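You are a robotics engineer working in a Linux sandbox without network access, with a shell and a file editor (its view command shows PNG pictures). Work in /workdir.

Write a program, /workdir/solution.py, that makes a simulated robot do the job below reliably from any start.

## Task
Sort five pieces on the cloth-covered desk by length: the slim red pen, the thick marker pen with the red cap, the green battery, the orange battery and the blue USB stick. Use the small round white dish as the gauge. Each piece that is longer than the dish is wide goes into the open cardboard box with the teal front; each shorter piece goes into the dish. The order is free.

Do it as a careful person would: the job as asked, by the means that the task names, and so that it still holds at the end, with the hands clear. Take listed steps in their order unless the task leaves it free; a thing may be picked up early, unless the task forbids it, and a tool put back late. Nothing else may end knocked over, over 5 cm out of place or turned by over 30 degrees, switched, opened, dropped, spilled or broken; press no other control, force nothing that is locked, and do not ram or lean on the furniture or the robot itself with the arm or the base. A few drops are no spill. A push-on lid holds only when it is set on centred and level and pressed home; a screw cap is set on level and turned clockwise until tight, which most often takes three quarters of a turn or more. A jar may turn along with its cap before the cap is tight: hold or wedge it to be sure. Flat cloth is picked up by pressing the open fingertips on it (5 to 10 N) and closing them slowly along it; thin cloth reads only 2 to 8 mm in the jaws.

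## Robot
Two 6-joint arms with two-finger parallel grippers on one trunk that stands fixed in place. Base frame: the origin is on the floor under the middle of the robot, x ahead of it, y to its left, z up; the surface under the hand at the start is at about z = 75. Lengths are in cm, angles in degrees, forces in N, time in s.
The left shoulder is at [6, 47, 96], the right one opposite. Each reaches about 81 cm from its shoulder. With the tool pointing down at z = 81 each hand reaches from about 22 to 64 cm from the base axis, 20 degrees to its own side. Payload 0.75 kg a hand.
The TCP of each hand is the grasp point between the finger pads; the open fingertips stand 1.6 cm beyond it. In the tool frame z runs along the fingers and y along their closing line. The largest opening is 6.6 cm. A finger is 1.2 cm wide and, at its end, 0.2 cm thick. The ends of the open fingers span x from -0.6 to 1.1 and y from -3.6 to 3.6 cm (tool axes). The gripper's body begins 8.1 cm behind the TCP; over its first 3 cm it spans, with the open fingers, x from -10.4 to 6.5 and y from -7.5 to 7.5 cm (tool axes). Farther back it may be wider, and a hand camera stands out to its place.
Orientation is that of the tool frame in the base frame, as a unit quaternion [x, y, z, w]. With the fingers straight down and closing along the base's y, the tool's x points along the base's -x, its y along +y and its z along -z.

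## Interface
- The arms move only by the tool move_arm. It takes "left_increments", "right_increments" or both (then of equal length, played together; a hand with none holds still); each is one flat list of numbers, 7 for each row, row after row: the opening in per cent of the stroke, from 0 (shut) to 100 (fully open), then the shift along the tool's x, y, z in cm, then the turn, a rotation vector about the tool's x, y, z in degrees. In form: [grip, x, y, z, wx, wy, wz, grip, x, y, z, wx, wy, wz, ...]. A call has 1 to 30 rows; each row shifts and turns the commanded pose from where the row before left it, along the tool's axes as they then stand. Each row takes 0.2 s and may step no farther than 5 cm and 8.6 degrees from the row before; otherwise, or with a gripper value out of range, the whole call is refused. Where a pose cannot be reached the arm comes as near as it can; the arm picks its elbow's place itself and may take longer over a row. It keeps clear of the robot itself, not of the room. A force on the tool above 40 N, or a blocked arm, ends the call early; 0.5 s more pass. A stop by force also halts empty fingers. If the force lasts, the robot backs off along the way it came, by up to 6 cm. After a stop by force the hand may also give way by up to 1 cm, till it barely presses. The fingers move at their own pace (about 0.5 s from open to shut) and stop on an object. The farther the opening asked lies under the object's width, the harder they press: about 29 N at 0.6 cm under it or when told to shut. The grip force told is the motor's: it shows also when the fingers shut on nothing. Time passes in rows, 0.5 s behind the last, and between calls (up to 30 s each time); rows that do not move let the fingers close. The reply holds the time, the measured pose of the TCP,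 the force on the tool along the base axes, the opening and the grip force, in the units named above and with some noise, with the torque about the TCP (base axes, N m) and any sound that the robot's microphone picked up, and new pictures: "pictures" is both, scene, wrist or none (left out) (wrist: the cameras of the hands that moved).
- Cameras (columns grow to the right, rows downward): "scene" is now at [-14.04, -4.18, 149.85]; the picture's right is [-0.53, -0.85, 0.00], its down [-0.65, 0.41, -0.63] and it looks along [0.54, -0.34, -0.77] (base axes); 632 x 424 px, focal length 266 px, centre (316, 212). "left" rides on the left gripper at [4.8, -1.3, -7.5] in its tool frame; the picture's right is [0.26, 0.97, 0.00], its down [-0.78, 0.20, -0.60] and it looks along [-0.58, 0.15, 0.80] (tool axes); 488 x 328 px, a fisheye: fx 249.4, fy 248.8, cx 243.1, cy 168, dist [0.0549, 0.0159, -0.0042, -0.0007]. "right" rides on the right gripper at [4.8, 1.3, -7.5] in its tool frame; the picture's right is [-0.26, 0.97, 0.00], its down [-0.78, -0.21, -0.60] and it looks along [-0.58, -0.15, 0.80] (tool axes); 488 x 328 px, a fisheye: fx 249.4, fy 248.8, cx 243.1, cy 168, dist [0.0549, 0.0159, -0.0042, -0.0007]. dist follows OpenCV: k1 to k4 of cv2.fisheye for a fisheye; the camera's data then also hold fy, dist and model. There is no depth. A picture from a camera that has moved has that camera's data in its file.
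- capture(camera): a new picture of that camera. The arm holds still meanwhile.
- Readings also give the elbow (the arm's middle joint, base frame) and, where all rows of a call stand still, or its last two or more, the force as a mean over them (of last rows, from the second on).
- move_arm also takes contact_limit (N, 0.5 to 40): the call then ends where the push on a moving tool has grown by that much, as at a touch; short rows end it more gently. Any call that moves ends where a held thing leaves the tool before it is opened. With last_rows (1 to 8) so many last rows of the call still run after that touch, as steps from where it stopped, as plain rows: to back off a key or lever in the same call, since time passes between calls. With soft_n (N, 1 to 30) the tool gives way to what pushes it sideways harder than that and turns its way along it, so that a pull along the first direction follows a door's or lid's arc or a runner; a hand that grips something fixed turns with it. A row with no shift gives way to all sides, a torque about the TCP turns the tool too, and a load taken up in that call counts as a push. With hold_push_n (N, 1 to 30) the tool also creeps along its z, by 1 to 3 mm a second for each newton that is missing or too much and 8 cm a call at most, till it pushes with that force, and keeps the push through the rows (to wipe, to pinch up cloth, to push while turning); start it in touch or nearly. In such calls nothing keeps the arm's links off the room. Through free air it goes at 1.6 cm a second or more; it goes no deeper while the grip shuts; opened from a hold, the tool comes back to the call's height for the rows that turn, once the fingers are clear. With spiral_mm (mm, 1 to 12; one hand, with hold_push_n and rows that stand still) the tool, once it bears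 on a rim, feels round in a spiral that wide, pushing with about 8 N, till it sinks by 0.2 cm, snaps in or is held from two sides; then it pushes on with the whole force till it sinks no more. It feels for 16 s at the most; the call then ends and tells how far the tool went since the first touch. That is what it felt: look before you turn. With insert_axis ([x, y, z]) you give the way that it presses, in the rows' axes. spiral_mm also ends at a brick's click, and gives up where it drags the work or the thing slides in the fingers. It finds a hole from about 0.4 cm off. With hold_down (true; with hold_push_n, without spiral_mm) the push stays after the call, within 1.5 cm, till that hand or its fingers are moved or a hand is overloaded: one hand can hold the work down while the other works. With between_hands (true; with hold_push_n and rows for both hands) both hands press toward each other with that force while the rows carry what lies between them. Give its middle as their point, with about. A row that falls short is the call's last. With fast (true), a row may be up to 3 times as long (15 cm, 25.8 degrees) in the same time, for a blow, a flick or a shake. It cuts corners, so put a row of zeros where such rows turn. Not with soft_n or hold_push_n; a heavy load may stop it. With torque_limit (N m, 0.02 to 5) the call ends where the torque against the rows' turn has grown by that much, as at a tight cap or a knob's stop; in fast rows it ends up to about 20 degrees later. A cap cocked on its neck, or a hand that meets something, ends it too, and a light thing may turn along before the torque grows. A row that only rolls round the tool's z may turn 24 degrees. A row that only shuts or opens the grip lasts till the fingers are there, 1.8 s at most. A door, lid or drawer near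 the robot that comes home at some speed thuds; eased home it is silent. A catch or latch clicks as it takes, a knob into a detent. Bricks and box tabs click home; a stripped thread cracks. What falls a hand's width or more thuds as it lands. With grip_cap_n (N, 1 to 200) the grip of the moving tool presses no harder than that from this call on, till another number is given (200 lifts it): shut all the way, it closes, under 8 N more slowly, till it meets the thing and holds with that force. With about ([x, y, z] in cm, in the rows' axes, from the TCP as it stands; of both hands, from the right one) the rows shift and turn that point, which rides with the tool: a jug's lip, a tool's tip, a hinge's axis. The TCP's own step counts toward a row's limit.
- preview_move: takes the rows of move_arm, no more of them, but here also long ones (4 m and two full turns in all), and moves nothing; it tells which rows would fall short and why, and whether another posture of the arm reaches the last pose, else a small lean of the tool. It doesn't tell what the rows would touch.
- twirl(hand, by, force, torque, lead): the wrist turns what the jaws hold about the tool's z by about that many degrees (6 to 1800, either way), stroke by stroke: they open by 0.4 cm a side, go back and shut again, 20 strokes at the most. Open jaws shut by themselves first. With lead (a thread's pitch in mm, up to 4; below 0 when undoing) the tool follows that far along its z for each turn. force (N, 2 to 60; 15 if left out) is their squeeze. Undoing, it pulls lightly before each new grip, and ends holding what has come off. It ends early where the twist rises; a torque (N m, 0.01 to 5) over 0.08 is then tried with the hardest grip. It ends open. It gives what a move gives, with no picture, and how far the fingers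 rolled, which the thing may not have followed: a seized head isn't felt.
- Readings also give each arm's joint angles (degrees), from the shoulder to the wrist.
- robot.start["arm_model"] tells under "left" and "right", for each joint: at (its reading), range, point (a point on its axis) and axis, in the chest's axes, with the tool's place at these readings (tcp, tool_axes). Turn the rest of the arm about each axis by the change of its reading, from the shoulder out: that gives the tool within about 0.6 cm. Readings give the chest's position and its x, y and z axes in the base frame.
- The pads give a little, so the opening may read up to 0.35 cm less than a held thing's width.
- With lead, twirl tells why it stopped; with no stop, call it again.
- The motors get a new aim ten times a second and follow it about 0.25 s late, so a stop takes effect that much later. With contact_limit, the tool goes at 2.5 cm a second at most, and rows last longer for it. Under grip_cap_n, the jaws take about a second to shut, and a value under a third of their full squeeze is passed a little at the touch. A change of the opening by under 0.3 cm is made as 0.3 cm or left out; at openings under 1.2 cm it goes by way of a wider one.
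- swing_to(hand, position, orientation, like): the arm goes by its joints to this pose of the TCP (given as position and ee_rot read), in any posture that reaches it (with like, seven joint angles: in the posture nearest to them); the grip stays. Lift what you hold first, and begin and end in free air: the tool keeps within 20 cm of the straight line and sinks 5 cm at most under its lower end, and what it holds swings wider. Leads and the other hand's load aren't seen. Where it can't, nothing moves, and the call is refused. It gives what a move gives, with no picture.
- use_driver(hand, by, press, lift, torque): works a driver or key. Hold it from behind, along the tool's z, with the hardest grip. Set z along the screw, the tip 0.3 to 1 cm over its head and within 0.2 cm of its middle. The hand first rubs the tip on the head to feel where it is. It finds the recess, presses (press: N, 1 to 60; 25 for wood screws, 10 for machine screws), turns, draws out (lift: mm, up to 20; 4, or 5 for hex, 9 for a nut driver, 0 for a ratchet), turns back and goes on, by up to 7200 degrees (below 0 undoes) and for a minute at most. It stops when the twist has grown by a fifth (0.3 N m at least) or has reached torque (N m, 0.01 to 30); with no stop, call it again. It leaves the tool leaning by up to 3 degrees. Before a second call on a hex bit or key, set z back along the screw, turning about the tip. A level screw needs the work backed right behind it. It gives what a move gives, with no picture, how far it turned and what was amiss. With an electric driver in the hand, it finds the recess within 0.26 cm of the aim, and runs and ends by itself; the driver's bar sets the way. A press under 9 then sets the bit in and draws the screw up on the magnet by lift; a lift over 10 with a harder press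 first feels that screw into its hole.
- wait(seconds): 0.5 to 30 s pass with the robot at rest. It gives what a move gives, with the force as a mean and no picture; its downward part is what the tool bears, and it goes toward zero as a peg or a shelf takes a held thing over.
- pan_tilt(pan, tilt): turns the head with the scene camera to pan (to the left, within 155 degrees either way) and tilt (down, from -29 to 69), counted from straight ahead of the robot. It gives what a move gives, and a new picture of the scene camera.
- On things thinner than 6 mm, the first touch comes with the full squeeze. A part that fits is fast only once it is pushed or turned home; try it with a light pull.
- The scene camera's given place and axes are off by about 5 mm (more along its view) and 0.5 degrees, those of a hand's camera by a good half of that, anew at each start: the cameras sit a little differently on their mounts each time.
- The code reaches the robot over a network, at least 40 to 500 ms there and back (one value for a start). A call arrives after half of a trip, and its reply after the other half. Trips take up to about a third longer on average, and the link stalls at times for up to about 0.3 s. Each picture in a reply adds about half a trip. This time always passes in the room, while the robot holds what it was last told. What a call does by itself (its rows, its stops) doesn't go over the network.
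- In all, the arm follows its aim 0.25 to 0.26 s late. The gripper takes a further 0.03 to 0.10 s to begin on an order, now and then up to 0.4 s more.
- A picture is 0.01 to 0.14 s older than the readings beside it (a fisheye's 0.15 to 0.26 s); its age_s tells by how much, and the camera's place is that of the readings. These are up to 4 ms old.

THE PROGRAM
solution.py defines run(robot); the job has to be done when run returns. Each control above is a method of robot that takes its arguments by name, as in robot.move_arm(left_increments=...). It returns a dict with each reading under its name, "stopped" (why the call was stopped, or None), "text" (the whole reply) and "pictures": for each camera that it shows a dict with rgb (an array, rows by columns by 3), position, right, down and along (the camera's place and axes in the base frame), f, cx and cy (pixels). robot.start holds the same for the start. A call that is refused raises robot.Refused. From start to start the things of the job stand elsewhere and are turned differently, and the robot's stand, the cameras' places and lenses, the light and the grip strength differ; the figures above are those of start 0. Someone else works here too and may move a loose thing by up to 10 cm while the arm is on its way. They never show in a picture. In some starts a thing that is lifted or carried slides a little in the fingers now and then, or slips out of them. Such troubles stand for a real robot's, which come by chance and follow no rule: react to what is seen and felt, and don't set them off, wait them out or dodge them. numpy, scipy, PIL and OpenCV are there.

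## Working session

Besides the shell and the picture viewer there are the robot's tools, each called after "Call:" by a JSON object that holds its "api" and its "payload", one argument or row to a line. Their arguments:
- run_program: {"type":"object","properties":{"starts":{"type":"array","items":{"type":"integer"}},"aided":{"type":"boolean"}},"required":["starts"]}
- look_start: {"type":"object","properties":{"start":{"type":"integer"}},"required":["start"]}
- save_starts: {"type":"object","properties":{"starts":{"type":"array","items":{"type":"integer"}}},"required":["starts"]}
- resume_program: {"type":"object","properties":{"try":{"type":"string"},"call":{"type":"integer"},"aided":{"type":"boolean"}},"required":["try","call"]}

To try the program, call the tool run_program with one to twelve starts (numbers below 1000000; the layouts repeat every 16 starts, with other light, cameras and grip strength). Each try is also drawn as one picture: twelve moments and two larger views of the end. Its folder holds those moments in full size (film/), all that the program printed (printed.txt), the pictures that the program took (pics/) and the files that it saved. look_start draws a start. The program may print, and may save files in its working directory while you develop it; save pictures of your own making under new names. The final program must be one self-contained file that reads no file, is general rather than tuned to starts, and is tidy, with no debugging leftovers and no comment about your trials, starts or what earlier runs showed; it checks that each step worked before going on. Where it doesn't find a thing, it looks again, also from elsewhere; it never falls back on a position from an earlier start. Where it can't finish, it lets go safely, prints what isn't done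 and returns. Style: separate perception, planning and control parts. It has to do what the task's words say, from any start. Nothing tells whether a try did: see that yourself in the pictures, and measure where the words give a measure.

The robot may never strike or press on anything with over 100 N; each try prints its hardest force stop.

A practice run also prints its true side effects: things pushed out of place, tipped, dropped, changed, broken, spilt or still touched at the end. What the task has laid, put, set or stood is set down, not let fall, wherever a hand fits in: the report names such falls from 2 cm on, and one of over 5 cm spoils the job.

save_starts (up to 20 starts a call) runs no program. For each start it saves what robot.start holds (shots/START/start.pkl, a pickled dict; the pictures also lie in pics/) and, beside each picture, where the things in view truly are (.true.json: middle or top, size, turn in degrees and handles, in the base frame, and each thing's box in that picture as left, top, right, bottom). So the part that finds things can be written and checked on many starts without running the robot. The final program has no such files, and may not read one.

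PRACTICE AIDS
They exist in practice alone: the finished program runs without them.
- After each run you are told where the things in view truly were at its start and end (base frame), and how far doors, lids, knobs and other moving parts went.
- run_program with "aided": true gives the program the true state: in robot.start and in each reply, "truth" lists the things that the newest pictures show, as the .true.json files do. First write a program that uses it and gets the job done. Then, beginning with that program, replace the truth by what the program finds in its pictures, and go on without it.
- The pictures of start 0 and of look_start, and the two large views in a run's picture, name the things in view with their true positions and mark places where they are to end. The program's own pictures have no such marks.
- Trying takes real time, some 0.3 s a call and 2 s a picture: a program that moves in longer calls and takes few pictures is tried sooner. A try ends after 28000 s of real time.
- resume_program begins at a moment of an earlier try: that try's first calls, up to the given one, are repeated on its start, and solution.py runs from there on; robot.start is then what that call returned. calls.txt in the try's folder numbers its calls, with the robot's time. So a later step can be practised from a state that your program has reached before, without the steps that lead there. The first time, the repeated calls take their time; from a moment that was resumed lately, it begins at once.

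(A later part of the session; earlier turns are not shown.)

View /workdir/v/m.png

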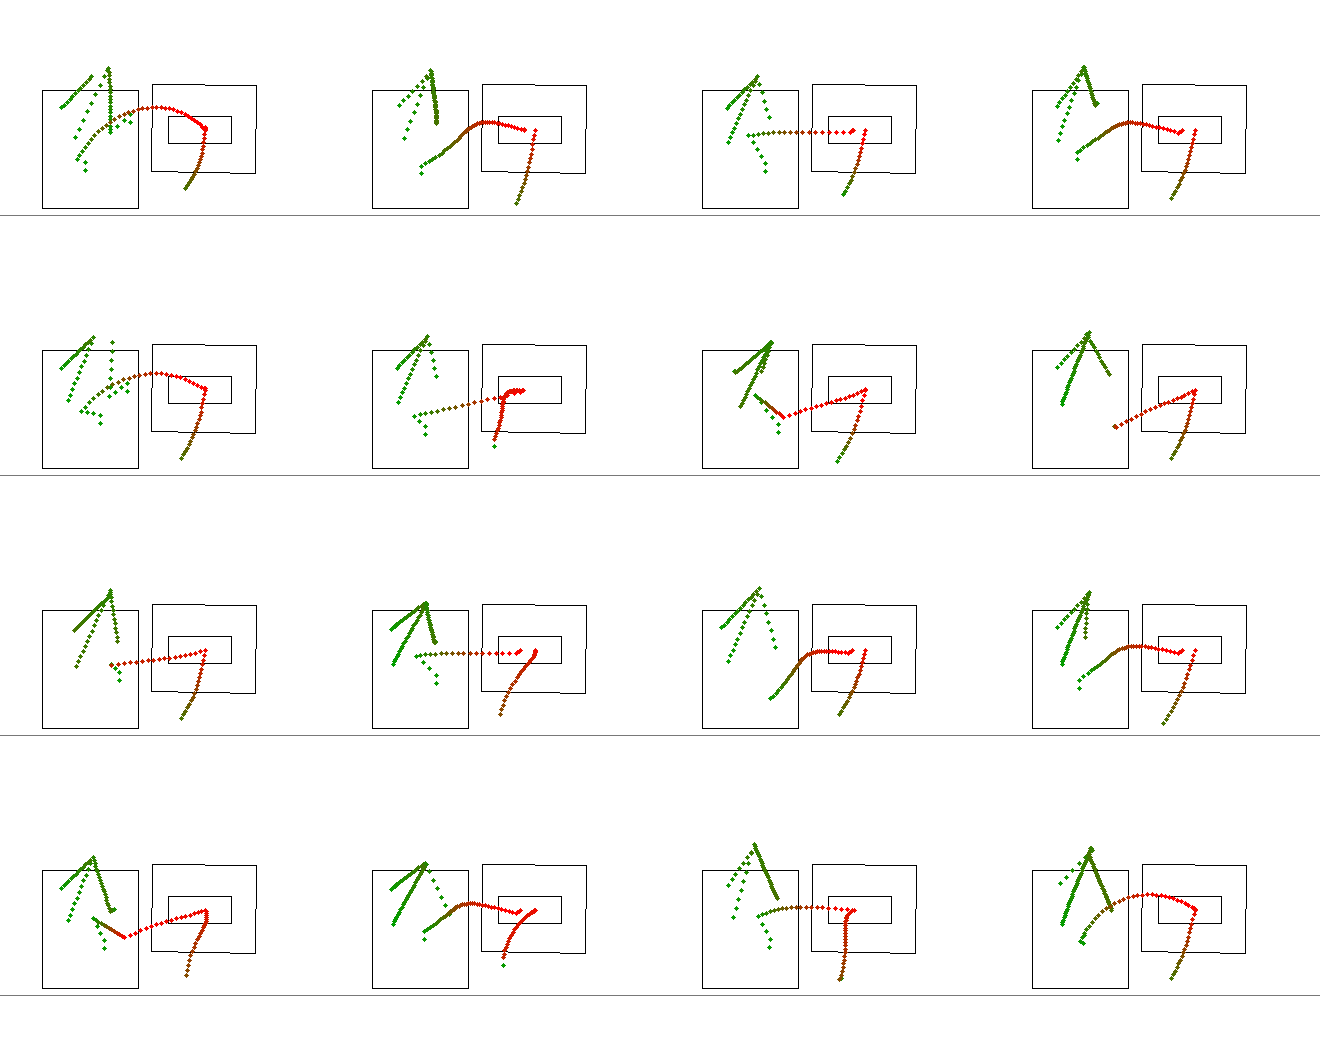

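```bash
cd /workdir; ls; ls runs; wc -l src/*; cat src/f_plan.py
```

```text
dev
pics
runs
shots
solution.py
src
start0
v
002_start12
003_start15
004_start12
007_start12
008_start102
008_start104
008_start111
008_start96
009_start105
009_start109
009_start118
009_start120
009_start97
009_start99
010_start100
010_start101
010_start103
010_start106
010_start107
010_start110
010_start113
010_start98
  174 src/a_head.py
  147 src/b_picture.py
  300 src/c_shapes.py
  153 src/d_scene.py
  152 src/e_model.py
  313 src/f_plan.py
  180 src/g_control.py
  335 src/h_job.py
 1754 total
# ======================================================================================
# Planning: grasps, releases, views and paths
# ======================================================================================

LOOKS = (13.0, 8.0, 3.8)
LIFT, HOVER = 4.5, 8.0
PARKED = {side: Pose(SHOULDERS[side] + [24.0, 0.0, 20.0], tool_axes(0.0)) for side in SIDES}
FEASIBLE = 9.0


def crowding(room):
    """The cost of a clearance: 3 at none, 1 at half a centimetre, next to nothing at two."""
    return 3.0 * np.exp(-np.maximum(room, 0.0) / 0.45) - 12.0 * np.minimum(room, 0.0)


@dataclass(frozen=True)
class Move:
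    """A pose at which the fingers shut or open, the way that leads to it, and what it costs.
    numbers are the planner's own parameters, from which it can take the plan up again."""
    pose: Pose
    way: np.ndarray
    opening: float
    cost: float
    numbers: np.ndarray

    def back(self, distance):
        return self.pose.shifted(-distance * self.way)


class Planner:
    """Plans for one arm and one piece. Poses are true ones; the twist gives the motors' pose."""

    def __init__(self, scene, side, twist, piece=None):
        self.side, self.piece, self.obstacles = side, piece, Obstacles(scene, piece)
        self.untwist = from_rotvec(-twist)

    def for_motors(self, pose):
        return Pose(pose.position, self.untwist @ pose.axes)

    def slack(self, pose):
        return joint_slack(self.side, self.for_motors(pose))

    def line_of(self, pose, way, distances):
        """The poses so far back along the way, as [distance, trial]."""
        positions = pose.position - np.reshape(distances, (-1, 1, 1)) * way
        return Pose(positions, np.broadcast_to(pose.axes, positions.shape + (3,)))

    def arm_cost(self, line):
        slack = self.slack(line).min(0)
        return (crowding(self.obstacles.arm_room(self.side, line).min(0))
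                + 2.5 * np.exp(-np.maximum(slack, 0.0) / 2.5) - 4.0 * np.minimum(slack, 0.0))

    def azimuth(self, point):
        return heading_of(point - SHOULDERS[self.side])

    def grasp(self, place, is_long, facing, tilt, tilt_spread=0.0):
        """A grasp across the piece, looking along it toward the end that is nearer to the heading
        facing. A long piece is taken near its rear end, so that most of it will reach into the box."""
        piece, obstacles = self.piece, self.obstacles
        sense = np.copysign(1.0, dot(place.direction, level(facing)))
        heading, floor = heading_of(sense * place.direction), place.middle[2] - piece.height / 2
        if is_long:
            ideal, less, more = piece.length / 2 - 3.0, 2.2, 0.6
        else:
            ideal, less, more = -sense * (piece.bands[0].start + piece.bands[0].end) / 2, 1.0, 1.0

        def poses(rows):
            lean, roll, opening, rear = rows.T
            axes = tool_axes(heading, lean, roll)
            pose = Pose(place.middle - rear[:, None] * level(heading) - axes @ TIP, axes)
            spare = fingers_at(pose, opening)[..., 2].min(-1) - floor
            return pose.shifted(-axes[..., 2] * (spare / axes[:, 2, 2])[:, None]), tool_axes(heading, lean)[..., 2]

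        def merit(rows):
            lean, roll, opening, rear = rows.T
            line = self.line_of(*poses(rows), [0.0, *LOOKS])
            fingers = fingers_at(line, opening)
            bite = piece.height / 2 - (opening / 2 + 0.2) * np.abs(np.sin(np.radians(roll)))
            return -(self.arm_cost(line) + crowding(obstacles.from_fixtures(fingers).min((0, 2)))
                     + crowding(obstacles.from_dish(fingers[0]).min(-1) + 0.2)
                     + crowding(np.maximum(obstacles.from_pieces(fingers[0]).min(-1), -0.4) + 0.45)
                     + crowding((opening - piece.width) / 2) + crowding(4.0 * bite - 0.6)
                     + 0.4 * (lean / 40.0) ** 2 + 0.3 * (roll / 15.0) ** 2 + 0.4 * (rear - ideal) ** 2
                     + 0.02 * (lean - tilt) ** 2 + 0.05 * opening)

        row, value = best_of(merit, [tilt, 0.0, piece.width + 2.0, ideal], [tilt_spread, 10.0, 0.7, 0.6],
                             [-25.0, -26.0, piece.width + 0.9, ideal - less],
                             [46.0, 26.0, piece.width + 3.0, ideal + more], count=48, rounds=6)
        pose, way = poses(row[None])
        return Move(Pose(pose.position[0], pose.axes[0]), way[0], row[2], -value, np.array([heading, row[0]]))

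    def lay(self, hold, centre, spot_cost, before=None):
        """A pose in which the held piece is just above the ground, somewhere around the centre."""
        piece, obstacles, opening = self.piece, self.obstacles, self.piece.width + 1.0

        def poses(rows):
            heading, tilt, roll, x, y, lift = rows.T
            axes = tool_axes(heading, tilt, roll)
            return Pose(centre + vectors(x, y, lift + piece.height / 2) - axes @ hold.middle, axes)

        def merit(rows):
            pose = poses(rows)
            line = self.line_of(pose, pose.axes[..., 2], [0.0, 3.0, HOVER])
            fingers, rod = fingers_at(line, opening)[:2], held_points(piece, hold, line)[:2]

            def room(points):
                return np.minimum.reduce([obstacles.from_fixtures(points) - 1.0, obstacles.from_dish(points, 0.9),
                                          obstacles.from_pieces(points) + 0.25, points[..., 2] - MAT_Z]).min((0, 2))

            slope = (pose.axes @ hold.direction)[:, 2]
            return -(self.arm_cost(line) + crowding(room(fingers) + 0.35)
                     + crowding(room(rod) - piece.height / 2 + 0.45) + spot_cost(rod[0])
                     + 0.4 * rows[:, 5] ** 2 + 2.0 * slope ** 2
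                     + 0.2 * (rows[:, 1] / 40.0) ** 2 + 0.3 * (rows[:, 2] / 20.0) ** 2
                     + 0.1 * (((rows - start) / spread)[:, :3] ** 2).sum(1))

        if before is None:
            start, spread = [self.azimuth(centre), 20.0, 0.0, 0.0, 0.0, 1.0], [35.0, 15.0, 10.0, 2.0, 2.0, 0.5]
        else:
            start, spread = before.numbers, [4.0, 3.0, 3.0, 0.7, 0.7, 0.4]
        row, value = best_of(merit, start, spread, [-400, -50, -35, -12, -12, 0.2], [400, 55, 35, 12, 12, 7.0],
                             count=100, rounds=10)
        pose = poses(row[None])
        return Move(Pose(pose.position[0], pose.axes[0]), pose.axes[0, :, 2], opening, -value, row)

    def into_dish(self, hold, before=None):
        centre = vectors(*self.obstacles.dish.middle[:2], DESK_Z + DISH_FLOOR)

        def off_centre(rod):
            radii = norm((rod - centre)[..., :2])
            return np.maximum(radii.max(-1) - 2.9, 0.0) ** 2 + np.maximum(radii.mean(-1) - 2.6, 0.0) ** 2

        return self.lay(hold, centre, off_centre, before)

    def onto_mat(self, hold):
        """Lays the piece on open ground, in line with the other arm and near to it."""
        mat, other = self.obstacles.mat, SHOULDERS[SIDES[self.side == "left"]]

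        def awkward(rod):
            middle, direction = rod.mean(-2), unit(rod[:, -1] - rod[:, 0])
            room = np.minimum(self.obstacles.from_fixtures(rod) - 6.0, self.obstacles.from_pieces(rod) - 3.0)
            room = np.minimum(room, -beside(mat, MAT_SIZE, rod) - 1.0).min(-1)
            return (crowding(room / 2 + 0.7) + 0.08 * (norm(middle - other) - norm(mat.middle - other) + 10.0)
                    + 0.5 * np.cross(direction, unit(middle - other))[:, 2] ** 2)

        return self.lay(hold, mat.middle, awkward)

    def into_box(self, hold, before=None):
        """A pose just above the rim, with the piece hanging into the box and the jaws across it.
        The piece slants, with its foot toward one end wall, so that it has room to lie down."""
        piece, box = self.piece, self.obstacles.box
        down = np.sign(-hold.direction[0] + hold.direction[2]) * hold.direction
        opening, heading = piece.width + 2.0, heading_of(box.direction)

        def poses(rows):
            skew, tilt, along, lift = rows.T
            axes = tool_axes(heading + skew, tilt)
            middle = box.middle + along[:, None] * box.direction - axes @ hold.middle
            return Pose(vectors(middle[:, 0], middle[:, 1], RIM_Z + lift), axes)

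        def merit(rows):
            pose = poses(rows)
            line = self.line_of(pose, -UP, [0.0, piece.length])
            rod = held_points(piece, hold, pose)
            local = np.abs(box.local(rod)) + piece.width / 2
            foot = rod[..., 2].min(-1) - piece.height / 2 - BOOKS_Z
            slant = pose.axes @ down
            slope, sense = np.degrees(np.arcsin(-slant[:, 2])), np.sign(slant @ box.direction)
            spare = BOX_SIZE[0] / 2 - (sense[:, None] * box.local(rod)[..., 0]).max(-1)
            return -(self.arm_cost(line) + crowding(self.obstacles.from_fixtures(fingers_at(pose, opening)).min(-1))
                     + crowding(0.6 * (BOX_SIZE[0] / 2 - local[..., 0].max(-1)))
                     + crowding(BOX_SIZE[1] / 2 - local[..., 1].max(-1)) + crowding(foot - 1.0)
                     + 0.02 * foot ** 2 + 0.002 * (slope - 72.0) ** 2 + 0.04 * (spare - 2.8) ** 2
                     + 0.4 * (wrapped(rows[:, 0], 180) / 25.0) ** 2)

        if before is None:
            starts, spread = [[0.0, -60.0, 0.0, 3.0], [180.0, -60.0, 0.0, 3.0]], [12.0, 15.0, 2.0, 1.0]
        else:
            starts, spread = [before.numbers], [3.0, 12.0, 1.5, 1.0]
        row, value = max((best_of(merit, start, spread, [-40, -100, -5, 0], [220, 15, 5, 8], count=64)
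                          for start in starts), key=lambda result: result[1])
        pose = poses(row[None])
        return Move(Pose(pose.position[0], pose.axes[0]), -UP, opening, -value, row)

    def view_of(self, spot):
        """A pose from which the hand's camera looks down at a spot, past the open fingers."""
        def poses(rows):
            axes = tool_axes(rows[:, 0], rows[:, 1])
            return Pose(spot - axes @ [-2.0, 0.0, 0.0] - rows[:, 2:] * axes[..., 2], axes)

        def merit(rows):
            pose = poses(rows)
            eye = pose.carry(EYE[None])
            sight = spot + np.linspace(0.06, 0.9, 14)[:, None] * (eye - spot)
            room = np.minimum(self.obstacles.from_all(fingers_at(pose, FULL_OPENING)).min(-1),
                              self.obstacles.arm_room(self.side, pose))
            return -(self.arm_cost(self.line_of(pose, UP, [0.0])) + crowding(room - 2.5)
                     + crowding(self.obstacles.from_fixtures(sight).min(-1) + 0.3)
                     + (rows[:, 1] / 40.0) ** 2 + ((rows[:, 2] - 20.0) / 10.0) ** 2)

        row, value = best_of(merit, [self.azimuth(spot), 10.0, 22.0], [30.0, 15.0, 4.0], count=64)
        pose = poses(row[None])
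        return Move(Pose(pose.position[0], pose.axes[0]), pose.axes[0, :, 2], FULL_OPENING, -value, row)

    def view_into_box(self, along):
        """A pose from which the hand's camera sees the box's floor, from over a spot of its length."""
        box = self.obstacles.box

        def poses(rows):
            skew, tilt, ahead, height = rows.T
            axes = tool_axes(heading_of(box.direction) + skew, tilt)
            return Pose(box.middle + np.outer(ahead, box.direction) + np.outer(height, UP) - axes @ EYE, axes)

        def merit(rows):
            pose = poses(rows)
            room = self.obstacles.from_all(fingers_at(pose, FULL_OPENING)).min(-1)
            off = np.c_[wrapped(rows[:, 0], 180.0), rows[:, 1:] - [-40.0, along, 17.0]] / [20.0, 20.0, 2.5, 3.0]
            return -(self.arm_cost(self.line_of(pose, UP, [0.0])) + crowding(room - 3.0) + (off ** 2).sum(1))

        row, value = max((best_of(merit, [skew, -45.0, along, 17.0], [8.0, 12.0, 2.0, 1.0], count=48)
                          for skew in (0.0, 180.0)), key=lambda result: result[1])
        pose = poses(row[None])
        return Move(Pose(pose.position[0], pose.axes[0]), -UP, FULL_OPENING, -value, row)

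    def raised(self, pose, z):
        """The pose lifted to a height, and drawn toward the shoulder if it is out of reach there."""
        pose = pose.shifted(max(z - pose.position[2], 0.0) * UP)
        wrist = wrist_offset(self.side, pose)
        excess = norm(wrist[:2]) - np.sqrt(max(57.0 ** 2 - wrist[2] ** 2, 100.0))
        return pose.shifted(-max(excess, 0.0) * level(heading_of(wrist)))

    def leg(self, start, end, straight):
        """Poses from one to another in which the joints turn evenly, or the tool goes straight."""
        first, last = (joints_of(self.side, self.for_motors(pose)) for pose in (start, end))
        count = int(max(np.abs(last - first).max() / 4.5, norm(end.position - start.position) / 2.2)) + 1
        shares = np.linspace(0.0, 1.0, count + 1)[1:, None]
        swept = links_of(self.side, first + shares * (last - first))[2]
        positions = start.position + shares * (end.position - start.position) if straight else swept.position
        return Pose(positions, self.untwist.T @ swept.axes)

    def routes(self, start, end, carrying):
        """Lists of poses to go through. A carried piece may first be taken in from the desk's
        edge and over the mat, low down."""
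        openings = [[start]]
        if carrying and start.position[2] < BOOKS_Z + 5.0:
            drawn_in = self.raised(start.shifted([3.5, 0.0, 0.0]), BOOKS_Z + 2.5)
            toward_mat = (self.obstacles.mat.middle - drawn_in.position) * [1, 1, 0]
            openings += [[start, drawn_in]] + [
                [start, drawn_in, self.raised(drawn_in.shifted(share * toward_mat), 0.0)] for share in (0.5, 0.9)]
        for stops in openings:
            yield [*stops, end]
            for z in (88.0, 94.0, 100.0, 106.0, 112.0, 118.0, 124.0):
                up, over = self.raised(stops[-1], z), self.raised(end, z)
                yield from ([*stops, up, over, end], [*stops, up, end], [*stops, over, end])

    def path(self, start, end, opening, hold=None):
        """The best route that keeps well clear of everything, as a stack of poses, or None."""
        def rated(stops, straight):
            legs = [self.leg(a, b, straight) for a, b in zip(stops, stops[1:])]
            poses = Pose(*(np.concatenate(part) for part in zip(*legs)))
            points, risk = fingers_at(poses, opening), 0.0
            if hold is not None:
                rod = held_points(self.piece, hold, poses)
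                points = np.concatenate([points, rod - UP], -2)
                risk = 1.5 * self.obstacles.hazard(rod.mean(-2)).sum() + 0.04 * rod[..., 2].max()
            room = np.minimum(self.obstacles.arm_room(self.side, poses), self.obstacles.from_all(points).min(-1))
            slack, turns = self.slack(poses), np.diff(joints_of(self.side, self.for_motors(poses)), axis=0)
            fault = max(min(room[0], room[-1], 1.0) - room.min(), min(slack[0], slack[-1], 0.0) - slack.min(),
                        0.2 * np.abs(turns).max(initial=0.0) - 2.4, 0.0)
            cost = (4.0 * fault + 1.5 * np.exp(-np.maximum(room, -1.0) / 0.8).sum() + 0.02 * len(room)
                    + risk + 0.3 * (not straight))
            return fault > 1.0, cost, poses

        blocked, _, poses = min((rated(stops, straight) for stops in self.routes(start, end, hold is not None)
                                 for straight in (True, False)), key=lambda rating: rating[:2])
        return None if blocked else poses


class Transfer(NamedTuple):
    """A plan for one piece: which arm takes it how, and where it lets go of it."""
    side: str
    grasp: Move
    release: Move
    goal: Shape


def hold_of(place, pose):
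    """A piece's place in the frame of the tool."""
    return Place((place.middle - pose.position) @ pose.axes, place.direction @ pose.axes)


def plan_transfer(scene, twists, piece, goal):
    """The cheapest way to take a piece to its goal. If there is none, a way to take it to a
    handier spot on the mat; failing that, None."""
    place = scene.places[piece]
    planners = {side: Planner(scene, side, twists[side], piece) for side in SIDES}
    grasps = [(side, planners[side].grasp(place, goal is BOX, heading_of(sense * place.direction), tilt))
              for side in SIDES for sense in (1, -1) for tilt in (-15.0, 0.0, 15.0, 28.0, 40.0)]
    grasps = sorted((pair for pair in grasps if pair[1].cost < FEASIBLE), key=lambda pair: pair[1].cost)

    def cheapest(target, release_of):
        best, least = None, np.inf
        for side, grasp in grasps[:8]:
            if grasp.cost + 1.5 < least:
                release = release_of(planners[side], hold_of(place, grasp.pose))
                if release.cost < FEASIBLE and grasp.cost + release.cost < least:
                    best, least = Transfer(side, grasp, release, target), grasp.cost + release.cost
        return best

    return (cheapest(goal, Planner.into_box if goal is BOX else Planner.into_dish)
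            or cheapest(MAT, Planner.onto_mat))
```

```bash
cd /workdir; cat src/h_job.py
```

```text
# ======================================================================================
# The job
# ======================================================================================

class BoxSight(NamedTuple):
    """Where a hand saw the box, less where the head camera did, and the hand's twist then."""
    offset: np.ndarray
    twist: np.ndarray


class Job:
    TRIES = 9
    HEAD_DIRECTIONS = ((-3.0, 52.0), (-25.0, 50.0), (20.0, 50.0), (-10.0, 40.0))

    def __init__(self, robot):
        self.link, self.scene = Link(robot), Scene()
        self.arms = {side: Arm(self.link, side) for side in SIDES}
        self.head = Head(self.link, list(self.arms.values()))
        self.sorted, self.delivered, self.held = set(), set(), None
        self.tries, self.area_in_box = dict.fromkeys(PIECES, 0), 0.0

    def run(self):
        try:
            self.find_layout()
            while self.sort_next() or self.review():
                pass
        except Setback as setback:
            print(f"Had to stop: {setback}.")
        for piece in PIECES:
            print(self.verdict(piece))

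    # ---- The course of the job ----

    def find_layout(self):
        for arm in self.arms.values():
            arm.set_opening(FULL_OPENING)
            arm.steer([PARKED[arm.side]])
        for direction in self.HEAD_DIRECTIONS:
            self.scene.survey(self.head.look(self.scene.shift, direction), PIECES)
            if self.scene.knows_layout():
                return
        raise Setback("the box, the mat and the dish weren't all found")

    def sort_next(self):
        """Has one try at a piece that isn't sorted. Returns whether there was one to try."""
        pending = [piece for piece in PIECES if piece not in self.sorted and self.tries[piece] < self.TRIES]
        if not pending:
            return False
        piece = min(pending, key=lambda piece: self.tries[piece] // 3)
        self.tries[piece] += 1
        try:
            self.sort(piece)
        except Setback as setback:
            print(f"{piece.name}: {setback}.")
            self.recover(piece)
        return True

    def review(self):
        """With the hands clear, checks that no piece lies where it shouldn't. Returns whether
        there is more to do."""
        for arm in self.arms.values():
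            self.park(arm)
        strays = set(filter(self.is_astray, self.survey()))
        self.sorted -= strays
        return any(self.tries[piece] < self.TRIES for piece in strays)

    def goal_of(self, piece):
        return BOX if self.scene.lengths[piece] > self.scene.lengths[DISH] else DISH

    def is_astray(self, piece):
        """Whether a piece that is seen outside the box lies where it shouldn't."""
        return self.goal_of(piece) is BOX or not self.scene.in_dish(piece)

    def verdict(self, piece):
        if piece not in self.sorted:
            return f"NOT DONE: the {piece.name} isn't sorted."
        return (f"The {piece.name} is in the {self.goal_of(piece).name}: it is {self.scene.lengths[piece]:.1f} cm "
                f"long, the dish {self.scene.lengths[DISH]:.1f} cm wide.")

    def sort(self, piece):
        if not self.locate(piece) or not self.is_astray(piece):
            self.sorted.add(piece)
            return
        goal = self.goal_of(piece)
        transfer = plan_transfer(self.scene, {side: arm.twist for side, arm in self.arms.items()}, piece, goal)
        if transfer is None:
            raise Setback("no hand can get at it")
        arm = self.take_turn(transfer.side)
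        sight = self.sight_box(arm, piece, transfer.release) if transfer.goal is BOX else None
        self.travel(arm, transfer.grasp.back(LOOKS[0]))
        with arm.backing_out(transfer.grasp, LIFT):
            self.pick(arm, piece, *self.approach(arm, piece, transfer.grasp))
        hold, _ = self.check_hold(arm, piece, self.held)
        if transfer.goal is BOX:
            self.put_in_box(arm, piece, hold, transfer.release, sight)
        elif transfer.goal is DISH:
            self.put_in_dish(arm, piece, hold, transfer.release)
        else:
            self.put_on_mat(arm, piece, hold)
            return
        self.sorted.add(piece)
        self.delivered.add(piece)

    def recover(self, piece):
        """Gets the hands empty after a setback."""
        for arm in self.arms.values():
            try:
                if arm.holds(piece):
                    self.put_on_mat(arm, piece, self.held)
            except Setback as setback:
                print(f"{piece.name}: {setback}.")
            arm.set_opening(FULL_OPENING)

    # ---- Finding ----

    def survey(self, leave_out=None):
        """Looks with the head camera at all that can be seen from outside the box."""
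        return self.scene.survey(self.head.look(self.scene.shift), [piece for piece in PIECES if piece is not leave_out])

    def locate(self, piece):
        """Gives a piece a place; one that a hand has seen from near by is kept. Returns False if
        the piece was delivered and nothing speaks against that."""
        self.survey(leave_out=piece if piece in self.scene.places.keys() - self.scene.by_head else None)
        if piece not in self.scene.places:
            for arm in self.arms.values():
                self.park(arm)
            self.survey()
        if piece in self.scene.places or piece in self.delivered or self.search(piece):
            return piece in self.scene.places
        if not (piece in self.scene.lengths and self.goal_of(piece) is BOX and self.box_shows(piece)):
            self.tries[piece] += 3
            raise Setback("it can't be found")
        self.delivered.add(piece)
        return False

    def look_from(self, view_of):
        """A picture by the hand for which view_of plans the better pose; None if neither gets there."""
        move, arm = min(((view_of(self.planner(arm)), arm) for arm in self.arms.values()),
                        key=lambda option: option[0].cost + 1.5 * option[1].is_parked())
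        if move.cost > FEASIBLE:
            return None
        self.travel(self.take_turn(arm.side), move.pose)
        return arm.look().twisted(arm.twist)

    def box_shows(self, piece):
        """Whether more of a piece's colour is seen in the box than when it was last looked into."""
        box = self.scene.places[BOX]
        for along in (0.0, -4.0, 4.0):
            picture = self.look_from(lambda planner: planner.view_into_box(along))
            area = 0.0 if picture is None else area_in_box(picture, piece, RIM.around(picture, box) or box)
            if area > 1.35 * self.area_in_box + 0.4:
                self.area_in_box = area
                return True
        return False

    def search(self, piece):
        """Looks the desk over with the hands' cameras, first where the head camera can't see."""
        scene, picture = self.scene, self.head.look(self.scene.shift)
        obstacles = Obstacles(scene)
        spots = grid(np.arange(16.0, 75.0, 3.0), np.arange(-48.0, 48.0, 3.0), MAT_Z + 0.7)
        spots = spots[scene.on_cloth(spots) & (spots[:, 0] > PLATE_FRONT) & (spots[:, 0] < obstacles.back)]
        spots[beside(obstacles.books, BOOKS_SIZE, spots) < 0.0, 2] = BOOKS_Z + 0.7
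        spots = spots[obstacles.from_fixtures(spots) > 0.5]
        middle = (obstacles.mat.middle + obstacles.books.middle) / 2
        spots = spots[np.argsort(norm(spots - middle) + spots[:, 0] + 100.0 * obstacles.in_sight(picture, spots))]
        for _ in range(16):
            if not len(spots):
                break
            picture = self.look_from(lambda planner: planner.view_of(spots[0]))
            done = norm(spots - spots[0]) < 5.0
            if picture is not None:
                place = scene.find(piece, picture)
                if place is not None and place.quality * place.seen > 0.5:
                    scene.note(piece, place)
                    return True
                done |= obstacles.in_sight(picture, spots) & (norm(spots - spots[0]) < 16.0)
            spots = spots[~done]
        return False

    # ---- Getting about ----

    def planner(self, arm, piece=None, scene=None):
        return Planner(scene or self.scene, arm.side, arm.twist, piece)

    def travel(self, arm, target, piece=None, hold=None):
        if hold is None:
            arm.set_opening(FULL_OPENING)
        path = self.planner(arm, piece).path(arm.pose(), target, arm.width(), hold)
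        if path is None:
            raise Setback(f"there is no clear way for the {arm.side} arm")
        arm.follow(path)

    def park(self, arm):
        if not arm.is_parked():
            self.travel(arm, PARKED[arm.side])

    def take_turn(self, side):
        """Only one arm is over the desk at a time."""
        self.park(self.arms[SIDES[side == "left"]])
        return self.arms[side]

    # ---- Picking ----

    def approach(self, arm, piece, grasp):
        """Comes down on a piece in stages, looking at it each time. Returns its place and the grasp."""
        scene, place = self.scene, self.scene.places[piece]
        is_long, (facing, tilt) = self.goal_of(piece) is BOX, grasp.numbers
        registration = Registration(scene, arm.twist)
        for distance, leeway in zip(LOOKS, (4.0, 2.5, 2.0)):
            if distance == LOOKS[-1]:
                arm.set_opening(grasp.opening)
            arm.reach(grasp.back(distance), 0.08 * distance + 0.1)
            view = arm.look()
            picture = view.twisted(arm.twist)
            seen = scene.find(piece, picture, near=place)
            if seen is None:
                scene.rule_out(piece)
                raise Setback("it isn't where it was")
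            if norm(seen.middle - place.middle) > leeway or abs(dot(seen.direction, place.direction)) < 0.9:
                scene.note(piece, seen)
                raise Setback("it lies elsewhere than was thought")
            others = {shape: scene.find(shape, picture, within=4.0) for shape in (DISH, *PIECES)
                      if shape in scene.places and shape is not piece and shape not in self.sorted}
            pixel = picture.project(seen.middle)
            arm.twist = registration.add(view, {piece: seen, **others})
            picture = view.twisted(arm.twist)
            place = piece.fit(picture, replace(seen, middle=picture.on_level(pixel, seen.middle[2])), 0.2, 3.0)
            grasp = self.planner(arm, piece).grasp(place, is_long, facing, tilt, tilt_spread=4.0)
        scene.note(piece, place)
        if grasp.cost > FEASIBLE + 2.0:
            raise Setback("there is no room for the fingers")
        return place, grasp

    def pick(self, arm, piece, place, grasp):
        """Sets the fingertips on the ground beside a piece and shuts them on it."""
        self.scene.forget(piece)
        self.delivered.discard(piece)
        arm.set_opening(grasp.opening)
        arm.reach(grasp.back(LOOKS[-1] - 0.8), 0.3)
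        if arm.touch_down(grasp) > 0.75:
            raise Setback("the fingers met something above the ground")
        self.held = hold_of(place, grasp.pose)
        arm.set_opening(0.0)
        if not arm.holds(piece):
            arm.set_opening(grasp.opening)
            raise Setback("the fingers didn't shut on it")

    def check_hold(self, arm, piece, hold):
        """Checks that the piece is still held. Returns how it lies there now, and the view."""
        view = arm.look()
        if not arm.holds(piece):
            raise Setback("it slipped out of the fingers")
        seen = piece.fit_in_hand(view.picture, view.hand, hold)
        self.held = seen if seen.quality > 0.35 else hold
        return self.held, view

    # ---- Placing ----

    def let_go(self, arm, piece, release, distance):
        """Comes in along the release's way, opens the fingers and goes back."""
        arm.reach(release.back(distance), 0.5)
        with arm.backing_out(release, distance):
            arm.lower(release)
            if not arm.holds(piece):
                raise Setback("it slipped out of the fingers")
            arm.set_opening(release.opening)
        arm.set_opening(FULL_OPENING)

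    def put_on_mat(self, arm, piece, hold):
        release = self.planner(arm, piece).onto_mat(hold)
        self.travel(arm, release.back(HOVER), piece, hold)
        self.let_go(arm, piece, release, HOVER)
        self.scene.note(piece, self.scene.find(piece, arm.look().twisted(arm.twist)))

    def put_in_dish(self, arm, piece, hold, release):
        scene = local = self.scene
        for _ in range(4):
            release = self.planner(arm, piece, local).into_dish(hold, release)
            if release.cost > FEASIBLE:
                release = self.planner(arm, piece, local).into_dish(hold)
            if release.cost > FEASIBLE:
                raise Setback("this hand can't lay it into the dish")
            if local is not scene and is_near(arm.pose(), release.back(HOVER), 4.0, 15.0):
                break
            self.travel(arm, release.back(HOVER), piece, hold)
            self.survey(leave_out=piece)
            hold, view = self.check_hold(arm, piece, hold)
            dish = scene.find(DISH, view.twisted(arm.twist)) or scene.places[DISH]
            local = scene.with_moved([DISH, *filter(scene.in_dish, PIECES)], dish.middle - scene.places[DISH].middle)
        else:
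            raise Setback("the dish wasn't found under the hand")
        self.let_go(arm, piece, release, HOVER)
        picture = arm.look().twisted(arm.twist)
        scene.note(piece, scene.find(piece, picture))
        if not shows_in_dish(picture, piece, local.places[DISH]):
            raise Setback("it isn't seen in the dish")

    def sight_box(self, arm, piece, release):
        """A held piece hides the box from the hand's camera, so the open hand looks at the rim
        beforehand, in the posture of the release."""
        scene = self.scene
        front = level(heading_of(scene.places[BOX].direction) + 90.0)
        target = release.pose.shifted(6.0 * UP + 3.0 * front - 4.0 * unit(release.pose.axes[:, 2] * [1, 1, 0]))
        self.travel(arm, target)
        arm.reach(target, 1.0)
        picture = arm.look().twisted(arm.twist)
        self.survey(leave_out=piece)
        rim = RIM.around(picture, scene.places[BOX])
        if rim is None or norm(rim.middle - scene.places[BOX].middle) > 4.0:
            raise Setback("the box's rim wasn't found under the hand")
        return BoxSight(rim.middle - scene.places[BOX].middle + scene.shift, arm.twist)

    def put_in_box(self, arm, piece, hold, release, sight):
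        scene, arm.twist = self.scene, sight.twist
        for attempt in range(4):
            planner = self.planner(arm, piece, scene.with_moved([BOX], sight.offset - scene.shift))
            release = planner.into_box(hold, release)
            if release.cost > FEASIBLE:
                raise Setback("this hand can't lower it into the box")
            rise = RIM_Z + 3.5 - held_points(piece, hold, release.pose)[:, 2].min()
            if attempt > 0 and is_near(arm.pose(), release.back(rise), 3.0, 10.0):
                break
            self.travel(arm, release.back(rise), piece, hold)
            self.survey(leave_out=piece)
            hold, _ = self.check_hold(arm, piece, hold)
        else:
            raise Setback("it doesn't hang still over the box")
        self.let_go(arm, piece, release, rise)
        self.delivered.add(piece)
        if not self.box_shows(piece):
            raise Setback("it isn't seen in the box")


def run(robot):
    Job(robot).run()
```

```bash
cd /workdir; cat src/g_control.py src/e_model.py
```

```text
# ======================================================================================
# Control
# ======================================================================================

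class Setback(Exception):
    """A step didn't go as planned."""


class Link:
    """The robot, and its newest readings."""

    def __init__(self, robot):
        self.robot, self.readings = robot, dict(robot.start)

    def call(self, name, **arguments):
        try:
            reply = getattr(self.robot, name)(**arguments)
        except self.robot.Refused as refusal:
            raise Setback(f"the robot refused {name}: {refusal}") from refusal
        self.readings.update(reply)
        return reply


class Arm:
    """One arm. aim is the pose that its motors were last told; the soft joints trail it.
    twist is the rotation from the hand's read orientation to its true one."""
    SAG = 1.0

    def __init__(self, link, side):
        self.link, self.side, self.twist = link, side, np.zeros(3)
        self.aim, self.opening = self.reading(), self.width()

    def reading(self):
        readings = self.link.readings
        return Pose(np.array(readings[f"{self.side}_position"], float),
                    Rotation.from_quat(readings[f"{self.side}_ee_rot"]).as_matrix())

    def pose(self):
        position, axes = self.reading()
        return Pose(position, from_rotvec(self.twist) @ axes)

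    def width(self):
        return float(self.link.readings[f"{self.side}_width"])

    def push(self):
        """The upward force on the tool, with the joints' friction in it."""
        return float(self.link.readings[f"{self.side}_ft_force"][2])

    def holds(self, piece):
        return self.opening == 0.0 and 0.5 * piece.height < self.width() < piece.width + 0.7

    def is_parked(self):
        return is_near(self.pose(), PARKED[self.side], 5.0, 15.0)

    def follows(self):
        return is_near(self.aim, self.reading(), 4.5, 10.0)

    def steer(self, aims, **options):
        """Leads the aim through some poses, in rows that the robot accepts."""
        rows, grip = [], float(np.clip(100.0 * self.opening / FULL_OPENING, 0.0, 100.0))
        for aim in aims:
            shift, rotvec = aim.position - self.aim.position, to_rotvec(self.aim.axes.T @ aim.axes)
            count = int(max(norm(shift) / 2.8, norm(rotvec) / 7.5)) + 1
            for index in range(count):
                axes = self.aim.axes @ from_rotvec(rotvec * index / count)
                rows.append([grip, *(shift @ axes / count), *(rotvec / count)])
            self.aim = aim
        for first in range(0, len(rows), 30):
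            increments = {f"{self.side}_increments": np.ravel(rows[first:first + 30]).tolist()}
            reply = self.link.call("move_arm", **increments, **options)
            if reply["stopped"]:
                self.aim = self.reading()
                raise Setback(f"the {self.side} arm was stopped: {reply['stopped']}")
        if not self.follows():
            self.link.call("wait", seconds=1.5)
        if not self.follows():
            self.aim = self.reading()
            raise Setback(f"the {self.side} arm didn't follow")
        return reply

    def follow(self, poses):
        untwist = from_rotvec(-self.twist)
        self.steer([Pose(position + self.SAG * UP, untwist @ axes) for position, axes in zip(*poses)])

    def nudge(self, shift, rotvec=(0.0, 0.0, 0.0)):
        self.steer([Pose(self.aim.position + shift, from_rotvec(rotvec) @ self.aim.axes)])

    def error(self, target):
        pose = self.pose()
        return target.position - pose.position, to_rotvec(target.axes @ pose.axes.T)

    def reach(self, target, tolerance):
        """Goes straight to a pose by the readings, which takes out the joints' lag."""
        stride = 5.0
        for _ in range(int(norm(self.error(target)[0]) / stride) + 6):
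            shift, rotvec = self.error(target)
            if norm(shift) < tolerance and norm(rotvec) < 6.0 * tolerance:
                return
            self.nudge(shift * min(0.85, stride / max(norm(shift), 1e-6)), 0.7 * rotvec)
        if not is_near(self.pose(), target, tolerance + 0.7, 5.0):
            raise Setback(f"the {self.side} arm didn't get to its place")

    def lower(self, move):
        """Goes down to a move's pose, but presses on no farther once the tool meets something."""
        moving = False
        for _ in range(16):
            shift, rotvec = self.error(move.pose)
            if shift[2] > -0.2:
                break
            before, step = self.pose().position[2], shift * min(0.85, 2.0 / norm(shift))
            self.nudge(step, 0.7 * rotvec)
            sunk = before - self.pose().position[2]
            if moving and sunk < -0.35 * step[2]:
                self.nudge((0.4 - step[2]) * UP)
                break
            moving |= sunk > 0.3
        if not is_near(self.pose(), move.pose, 1.6, 6.0):
            raise Setback(f"the {self.side} hand met something on its way down")

    def touch_down(self, move):
        """Goes along a move's way in small steps till the fingertips stall on the ground, then
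        takes the push off them. Returns how far above the move's pose they are."""
        def height():
            return self.pose().position[2] - move.pose.position[2]

        stalled, moving, free_push = 0.0, False, self.push()
        for _ in range(36):
            before = height()
            step = np.clip(before - 1.0, 0.25, 0.7)
            shift, rotvec = self.error(move.back(before / -move.way[2]))
            self.nudge(0.6 * shift + move.way * step / -move.way[2], 0.4 * rotvec * (before > 1.0))
            if before - height() < 0.07:
                stalled += step
            else:
                stalled, moving, free_push = 0.0, True, min(self.push(), 7.0)
            presses = moving and stalled > 0.0 and self.push() > free_push + 9.0
            if presses or stalled > (1.5 * step if moving else 3.2) or height() < -1.2:
                break
        self.nudge(min(stalled + 0.8, 1.6) * UP)
        return height()

    @contextmanager
    def backing_out(self, move, distance):
        """However the steps in this context end, the hand then goes back along the move's way.
        It first takes up the joints' sag, or it would drag along the ground."""
        try:
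            yield
        finally:
            left = max(dot(self.pose().position - move.back(distance).position, move.way), 0.0)
            risen = self.aim.shifted((2.0 * self.SAG + max(self.pose().position[2] - self.aim.position[2], 0.0)) * UP)
            self.steer([risen, risen.shifted(-left * move.way)])

    def set_opening(self, opening):
        if opening != self.opening:
            self.opening = opening
            self.steer([self.aim] * 2)

    def look(self):
        data = self.steer([self.aim], pictures="wrist")["pictures"][self.side]
        return View(Picture(data).without_fingers(self.reading(), self.width()), self.reading())


class Head:
    def __init__(self, link, arms):
        self.link, self.arms = link, arms

    def look(self, shift, direction=None):
        """A picture with the robot's own parts hidden, after turning to a pan and tilt if given."""
        if direction is None:
            reply = self.link.call("capture", camera="scene")
        else:
            reply = self.link.call("pan_tilt", pan=direction[0], tilt=direction[1])
        hulls = [hull for arm in self.arms for hull in robot_hulls(arm.side, arm.pose(), arm.width())]
        return Picture(reply["pictures"]["scene"], shift).without(hulls, 2)


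def is_near(one, other, distance, angle):
    return norm(one.position - other.position) < distance and norm(to_rotvec(one.axes.T @ other.axes)) < angle


# ======================================================================================
# Planning: the arm, and what is in its way
# ======================================================================================

def tool_axes(heading, tilt=0.0, roll=0.0):
    """Fingers down and the camera facing the heading; then the fingers tilted toward the
    heading and rolled about it."""
    return turn(2, heading) @ turn(0, roll) @ turn(1, 180.0 - np.asarray(tilt, float))


def wrist_offset(side, pose):
    return pose.position - HAND_LENGTH * pose.axes[..., 2] - SHOULDERS[side]


def joints_of(side, pose):
    """Waist, lean of upper arm and forearm from the vertical, and the wrist's three angles."""
    wrist = wrist_offset(side, pose)
    reach = np.clip(norm(wrist), 5.0, UPPER_ARM + FOREARM)
    waist, lean = heading_of(wrist), np.degrees(np.arccos(unit(wrist)[..., 2]))

    def corner(own, other):
        return np.degrees(np.arccos(np.clip((own ** 2 + reach ** 2 - other ** 2) / (2 * own * reach), -1, 1)))

    upper, fore = lean - corner(UPPER_ARM, FOREARM), lean + corner(FOREARM, UPPER_ARM)
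    m = np.swapaxes(turn(2, waist) @ turn(1, fore), -1, -2) @ pose.axes
    angles = np.degrees([np.arctan2(m[..., 1, 2], m[..., 0, 2]), np.arccos(np.clip(m[..., 2, 2], -1, 1)),
                         np.arctan2(m[..., 2, 1], -m[..., 2, 0])])
    return np.stack([waist, upper, fore, *angles], -1)


def links_of(side, joints):
    """The elbow, the wrist and the tool's pose at these joint angles."""
    waist, upper, fore, swivel, bend, spin = np.moveaxis(joints, -1, 0)
    elbow = SHOULDERS[side] + UPPER_ARM * (turn(2, waist) @ turn(1, upper))[..., 2]
    forearm = turn(2, waist) @ turn(1, fore)
    wrist = elbow + FOREARM * forearm[..., 2]
    axes = forearm @ turn(2, swivel) @ turn(1, bend) @ turn(2, spin)
    return elbow, wrist, Pose(wrist + HAND_LENGTH * axes[..., 2], axes)


def joint_slack(side, pose):
    """How far, in degrees, a pose stays from the joints' limits and from singular postures."""
    _, upper, _, swivel, bend, spin = np.moveaxis(joints_of(side, pose), -1, 0)
    stretch = UPPER_ARM + FOREARM - norm(wrist_offset(side, pose))
    camera_off_forearm = np.maximum(88.0 - bend, 112.0 - np.abs(spin))
    return np.minimum.reduce([80.5 - upper, 5.0 * (stretch - 0.7), (bend - 12.0) / 2, 123.0 - bend,
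                              170.0 - np.abs(swivel), 170.0 - np.abs(spin), camera_off_forearm])


def hand_balls():
    """Balls (x, y, z, radius) in the tool frame that cover the hand behind the fingers."""
    rail = grid([-1.3, 1.6], np.linspace(-6.7, 6.7, 8), [-8.6, -10.4], 1.15)
    front_camera = grid(5.4, [-1.3, 1.3], [-8.1, -10.0], 1.4)
    rear_camera = grid([-9.2, -6.0], [-2.8, 0.0, 2.8], [-10.2, -12.5], 1.4)
    motor = grid(0.0, 0.0, [-13.0, -16.5, -20.0], 3.6)
    return np.vstack([rail, front_camera, rear_camera, motor])


HAND_BALLS = hand_balls()
# Balls along the forearm: distance from the wrist, and radius.
FOREARM_BALLS = np.array([(4.0, 3.9), (7.0, 4.3), (10.0, 4.3), (14.0, 2.8), (17.0, 2.5),
                          (20.0, 2.5), (23.0, 2.5), (27.0, 3.0)])


class Obstacles:
    """Distances from the things of a scene, leaving out the piece that is being handled."""
    CLUTTER_Z = DESK_Z + 4.0

    def __init__(self, scene, handled=None):
        self.box, self.books, self.mat, self.dish = (scene.places[shape] for shape in (BOX, BOOKS, MAT, DISH))
        self.lid = self.box.shifted(BOX_SIZE[1] * level(heading_of(self.box.direction) - 90.0))
        self.back = max(self.dish.middle[0] + DISH.length / 2, self.books.middle[0] + 18.0) + 4.0
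        self.pieces = [(piece, scene.places[piece]) for piece in PIECES
                       if piece is not handled and piece in scene.places]

    def from_fixtures(self, points):
        """From the robot's plate, books, box and lid, and the unknown back of the desk."""
        x, z = points[..., 0], points[..., 2]
        return np.minimum.reduce([
            outside(x - PLATE_FRONT, z - PLATE_TOP), self.back - x,
            outside(beside(self.books, BOOKS_SIZE, points), z - BOOKS_Z),
            outside(beside(self.box, BOX_SIZE, points), z - RIM_Z),
            outside(beside(self.lid, BOX_SIZE, points), z - RIM_Z - 1.2)])

    def from_dish(self, points, doubt=0.0):
        """From the dish, with its inner slope taken to be nearer to the middle by doubt."""
        radius, rim = norm((points - self.dish.middle)[..., :2]), DISH.length / 2
        run, rise = rim * (1.0 - DISH_FLAT), DISH_HEIGHT - DISH_FLOOR
        above = points[..., 2] - DESK_Z - DISH_FLOOR
        slope = (above * run - (radius + doubt - rim + run) * rise) / np.hypot(run, rise)
        return np.where(radius < rim, np.minimum(above, np.maximum(slope, above - rise)),
                        outside(radius - rim, above - rise))

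    def from_pieces(self, points):
        nearest = np.full(points.shape[:-1], 50.0)
        for piece, place in self.pieces:
            excess = np.abs(place.local(points)) - np.array([piece.length, piece.width, piece.height]) / 2
            nearest = np.minimum(nearest, outside(*np.moveaxis(excess, -1, 0)))
        return nearest

    def from_clutter(self, points):
        """From low things that may stand anywhere off the mat."""
        z = points[..., 2]
        return np.minimum(outside(-beside(self.mat, MAT_SIZE, points), z - self.CLUTTER_Z), z - MAT_Z - 1.5)

    def from_all(self, points):
        return np.minimum.reduce([self.from_fixtures(points), self.from_dish(points), self.from_clutter(points)])

    def hazard(self, points):
        """Roughly how likely a piece that fell from these points is to be lost: off the desk's
        front, which is just before the mat, or among the things beside the mat and the books."""
        x, y, z = np.moveaxis(points, -1, 0)
        inside = np.minimum.reduce([x - self.mat.middle[0] + MAT_SIZE[1] / 2 + 1.5,
                                    self.mat.middle[1] + MAT_SIZE[0] / 2 + 8.0 - y,
                                    y - self.books.middle[1] + BOOKS_SIZE[0] / 2 + 4.0])
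        return np.exp(-np.maximum(inside, 0.0) / (0.3 * (z - DESK_Z) + 0.5))

    def in_sight(self, picture, spots):
        """Whether a camera sees the spots, each with some of the ground around it."""
        around = spots[:, None] + 2.0 * level(np.arange(0.0, 360.0, 60.0))
        lines = spots[:, None] + np.arange(1.0, 30.0)[:, None] * unit(picture.position - spots)[:, None]
        return ((picture.sample("free", picture.project(around)).mean(-1) > 0.9)
                & (self.from_fixtures(lines).min(-1) > 0.5))

    def arm_room(self, side, pose):
        """The least distance of hand and forearm, less what is uncertain about their places."""
        elbow, wrist, _ = links_of(side, joints_of(side, pose))
        forearm = wrist[..., None, :] + unit(elbow - wrist)[..., None, :] * FOREARM_BALLS[:, :1]
        radii = np.r_[HAND_BALLS[:, 3] + 0.03 * norm(HAND_BALLS[:, :3]), FOREARM_BALLS[:, 1] + 0.6]
        balls = np.concatenate([pose.carry(HAND_BALLS[:, :3]), forearm], -2)
        return (self.from_all(balls) - radii).min(-1)


def fingers_at(pose, opening):
    points = finger_points(opening, 9)
    return pose.carry(points.reshape(*points.shape[:-4], -1, 3))


def robot_hulls(side, pose, opening):
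    """Groups of points whose hulls cover the plate and one arm."""
    elbow, wrist, _ = links_of(side, joints_of(side, pose))
    around = np.vstack([np.eye(3), -np.eye(3)])
    hand = pose.carry(HAND_BALLS[:, :3])[:, None] + around * HAND_BALLS[:, 3, None, None]
    return [grid([0.0, PLATE_FRONT], [-60.0, 60.0], [PLATE_FOOT, PLATE_TOP]), hand.reshape(-1, 3),
            fingers_at(pose, opening), np.vstack([wrist + 4.5 * around, elbow + 4.0 * around]),
            np.vstack([SHOULDERS[side] + 5.0 * around, elbow + 4.0 * around])]


def held_points(piece, hold, pose):
    return pose.carry(piece.axis(hold.middle, hold.direction))
```

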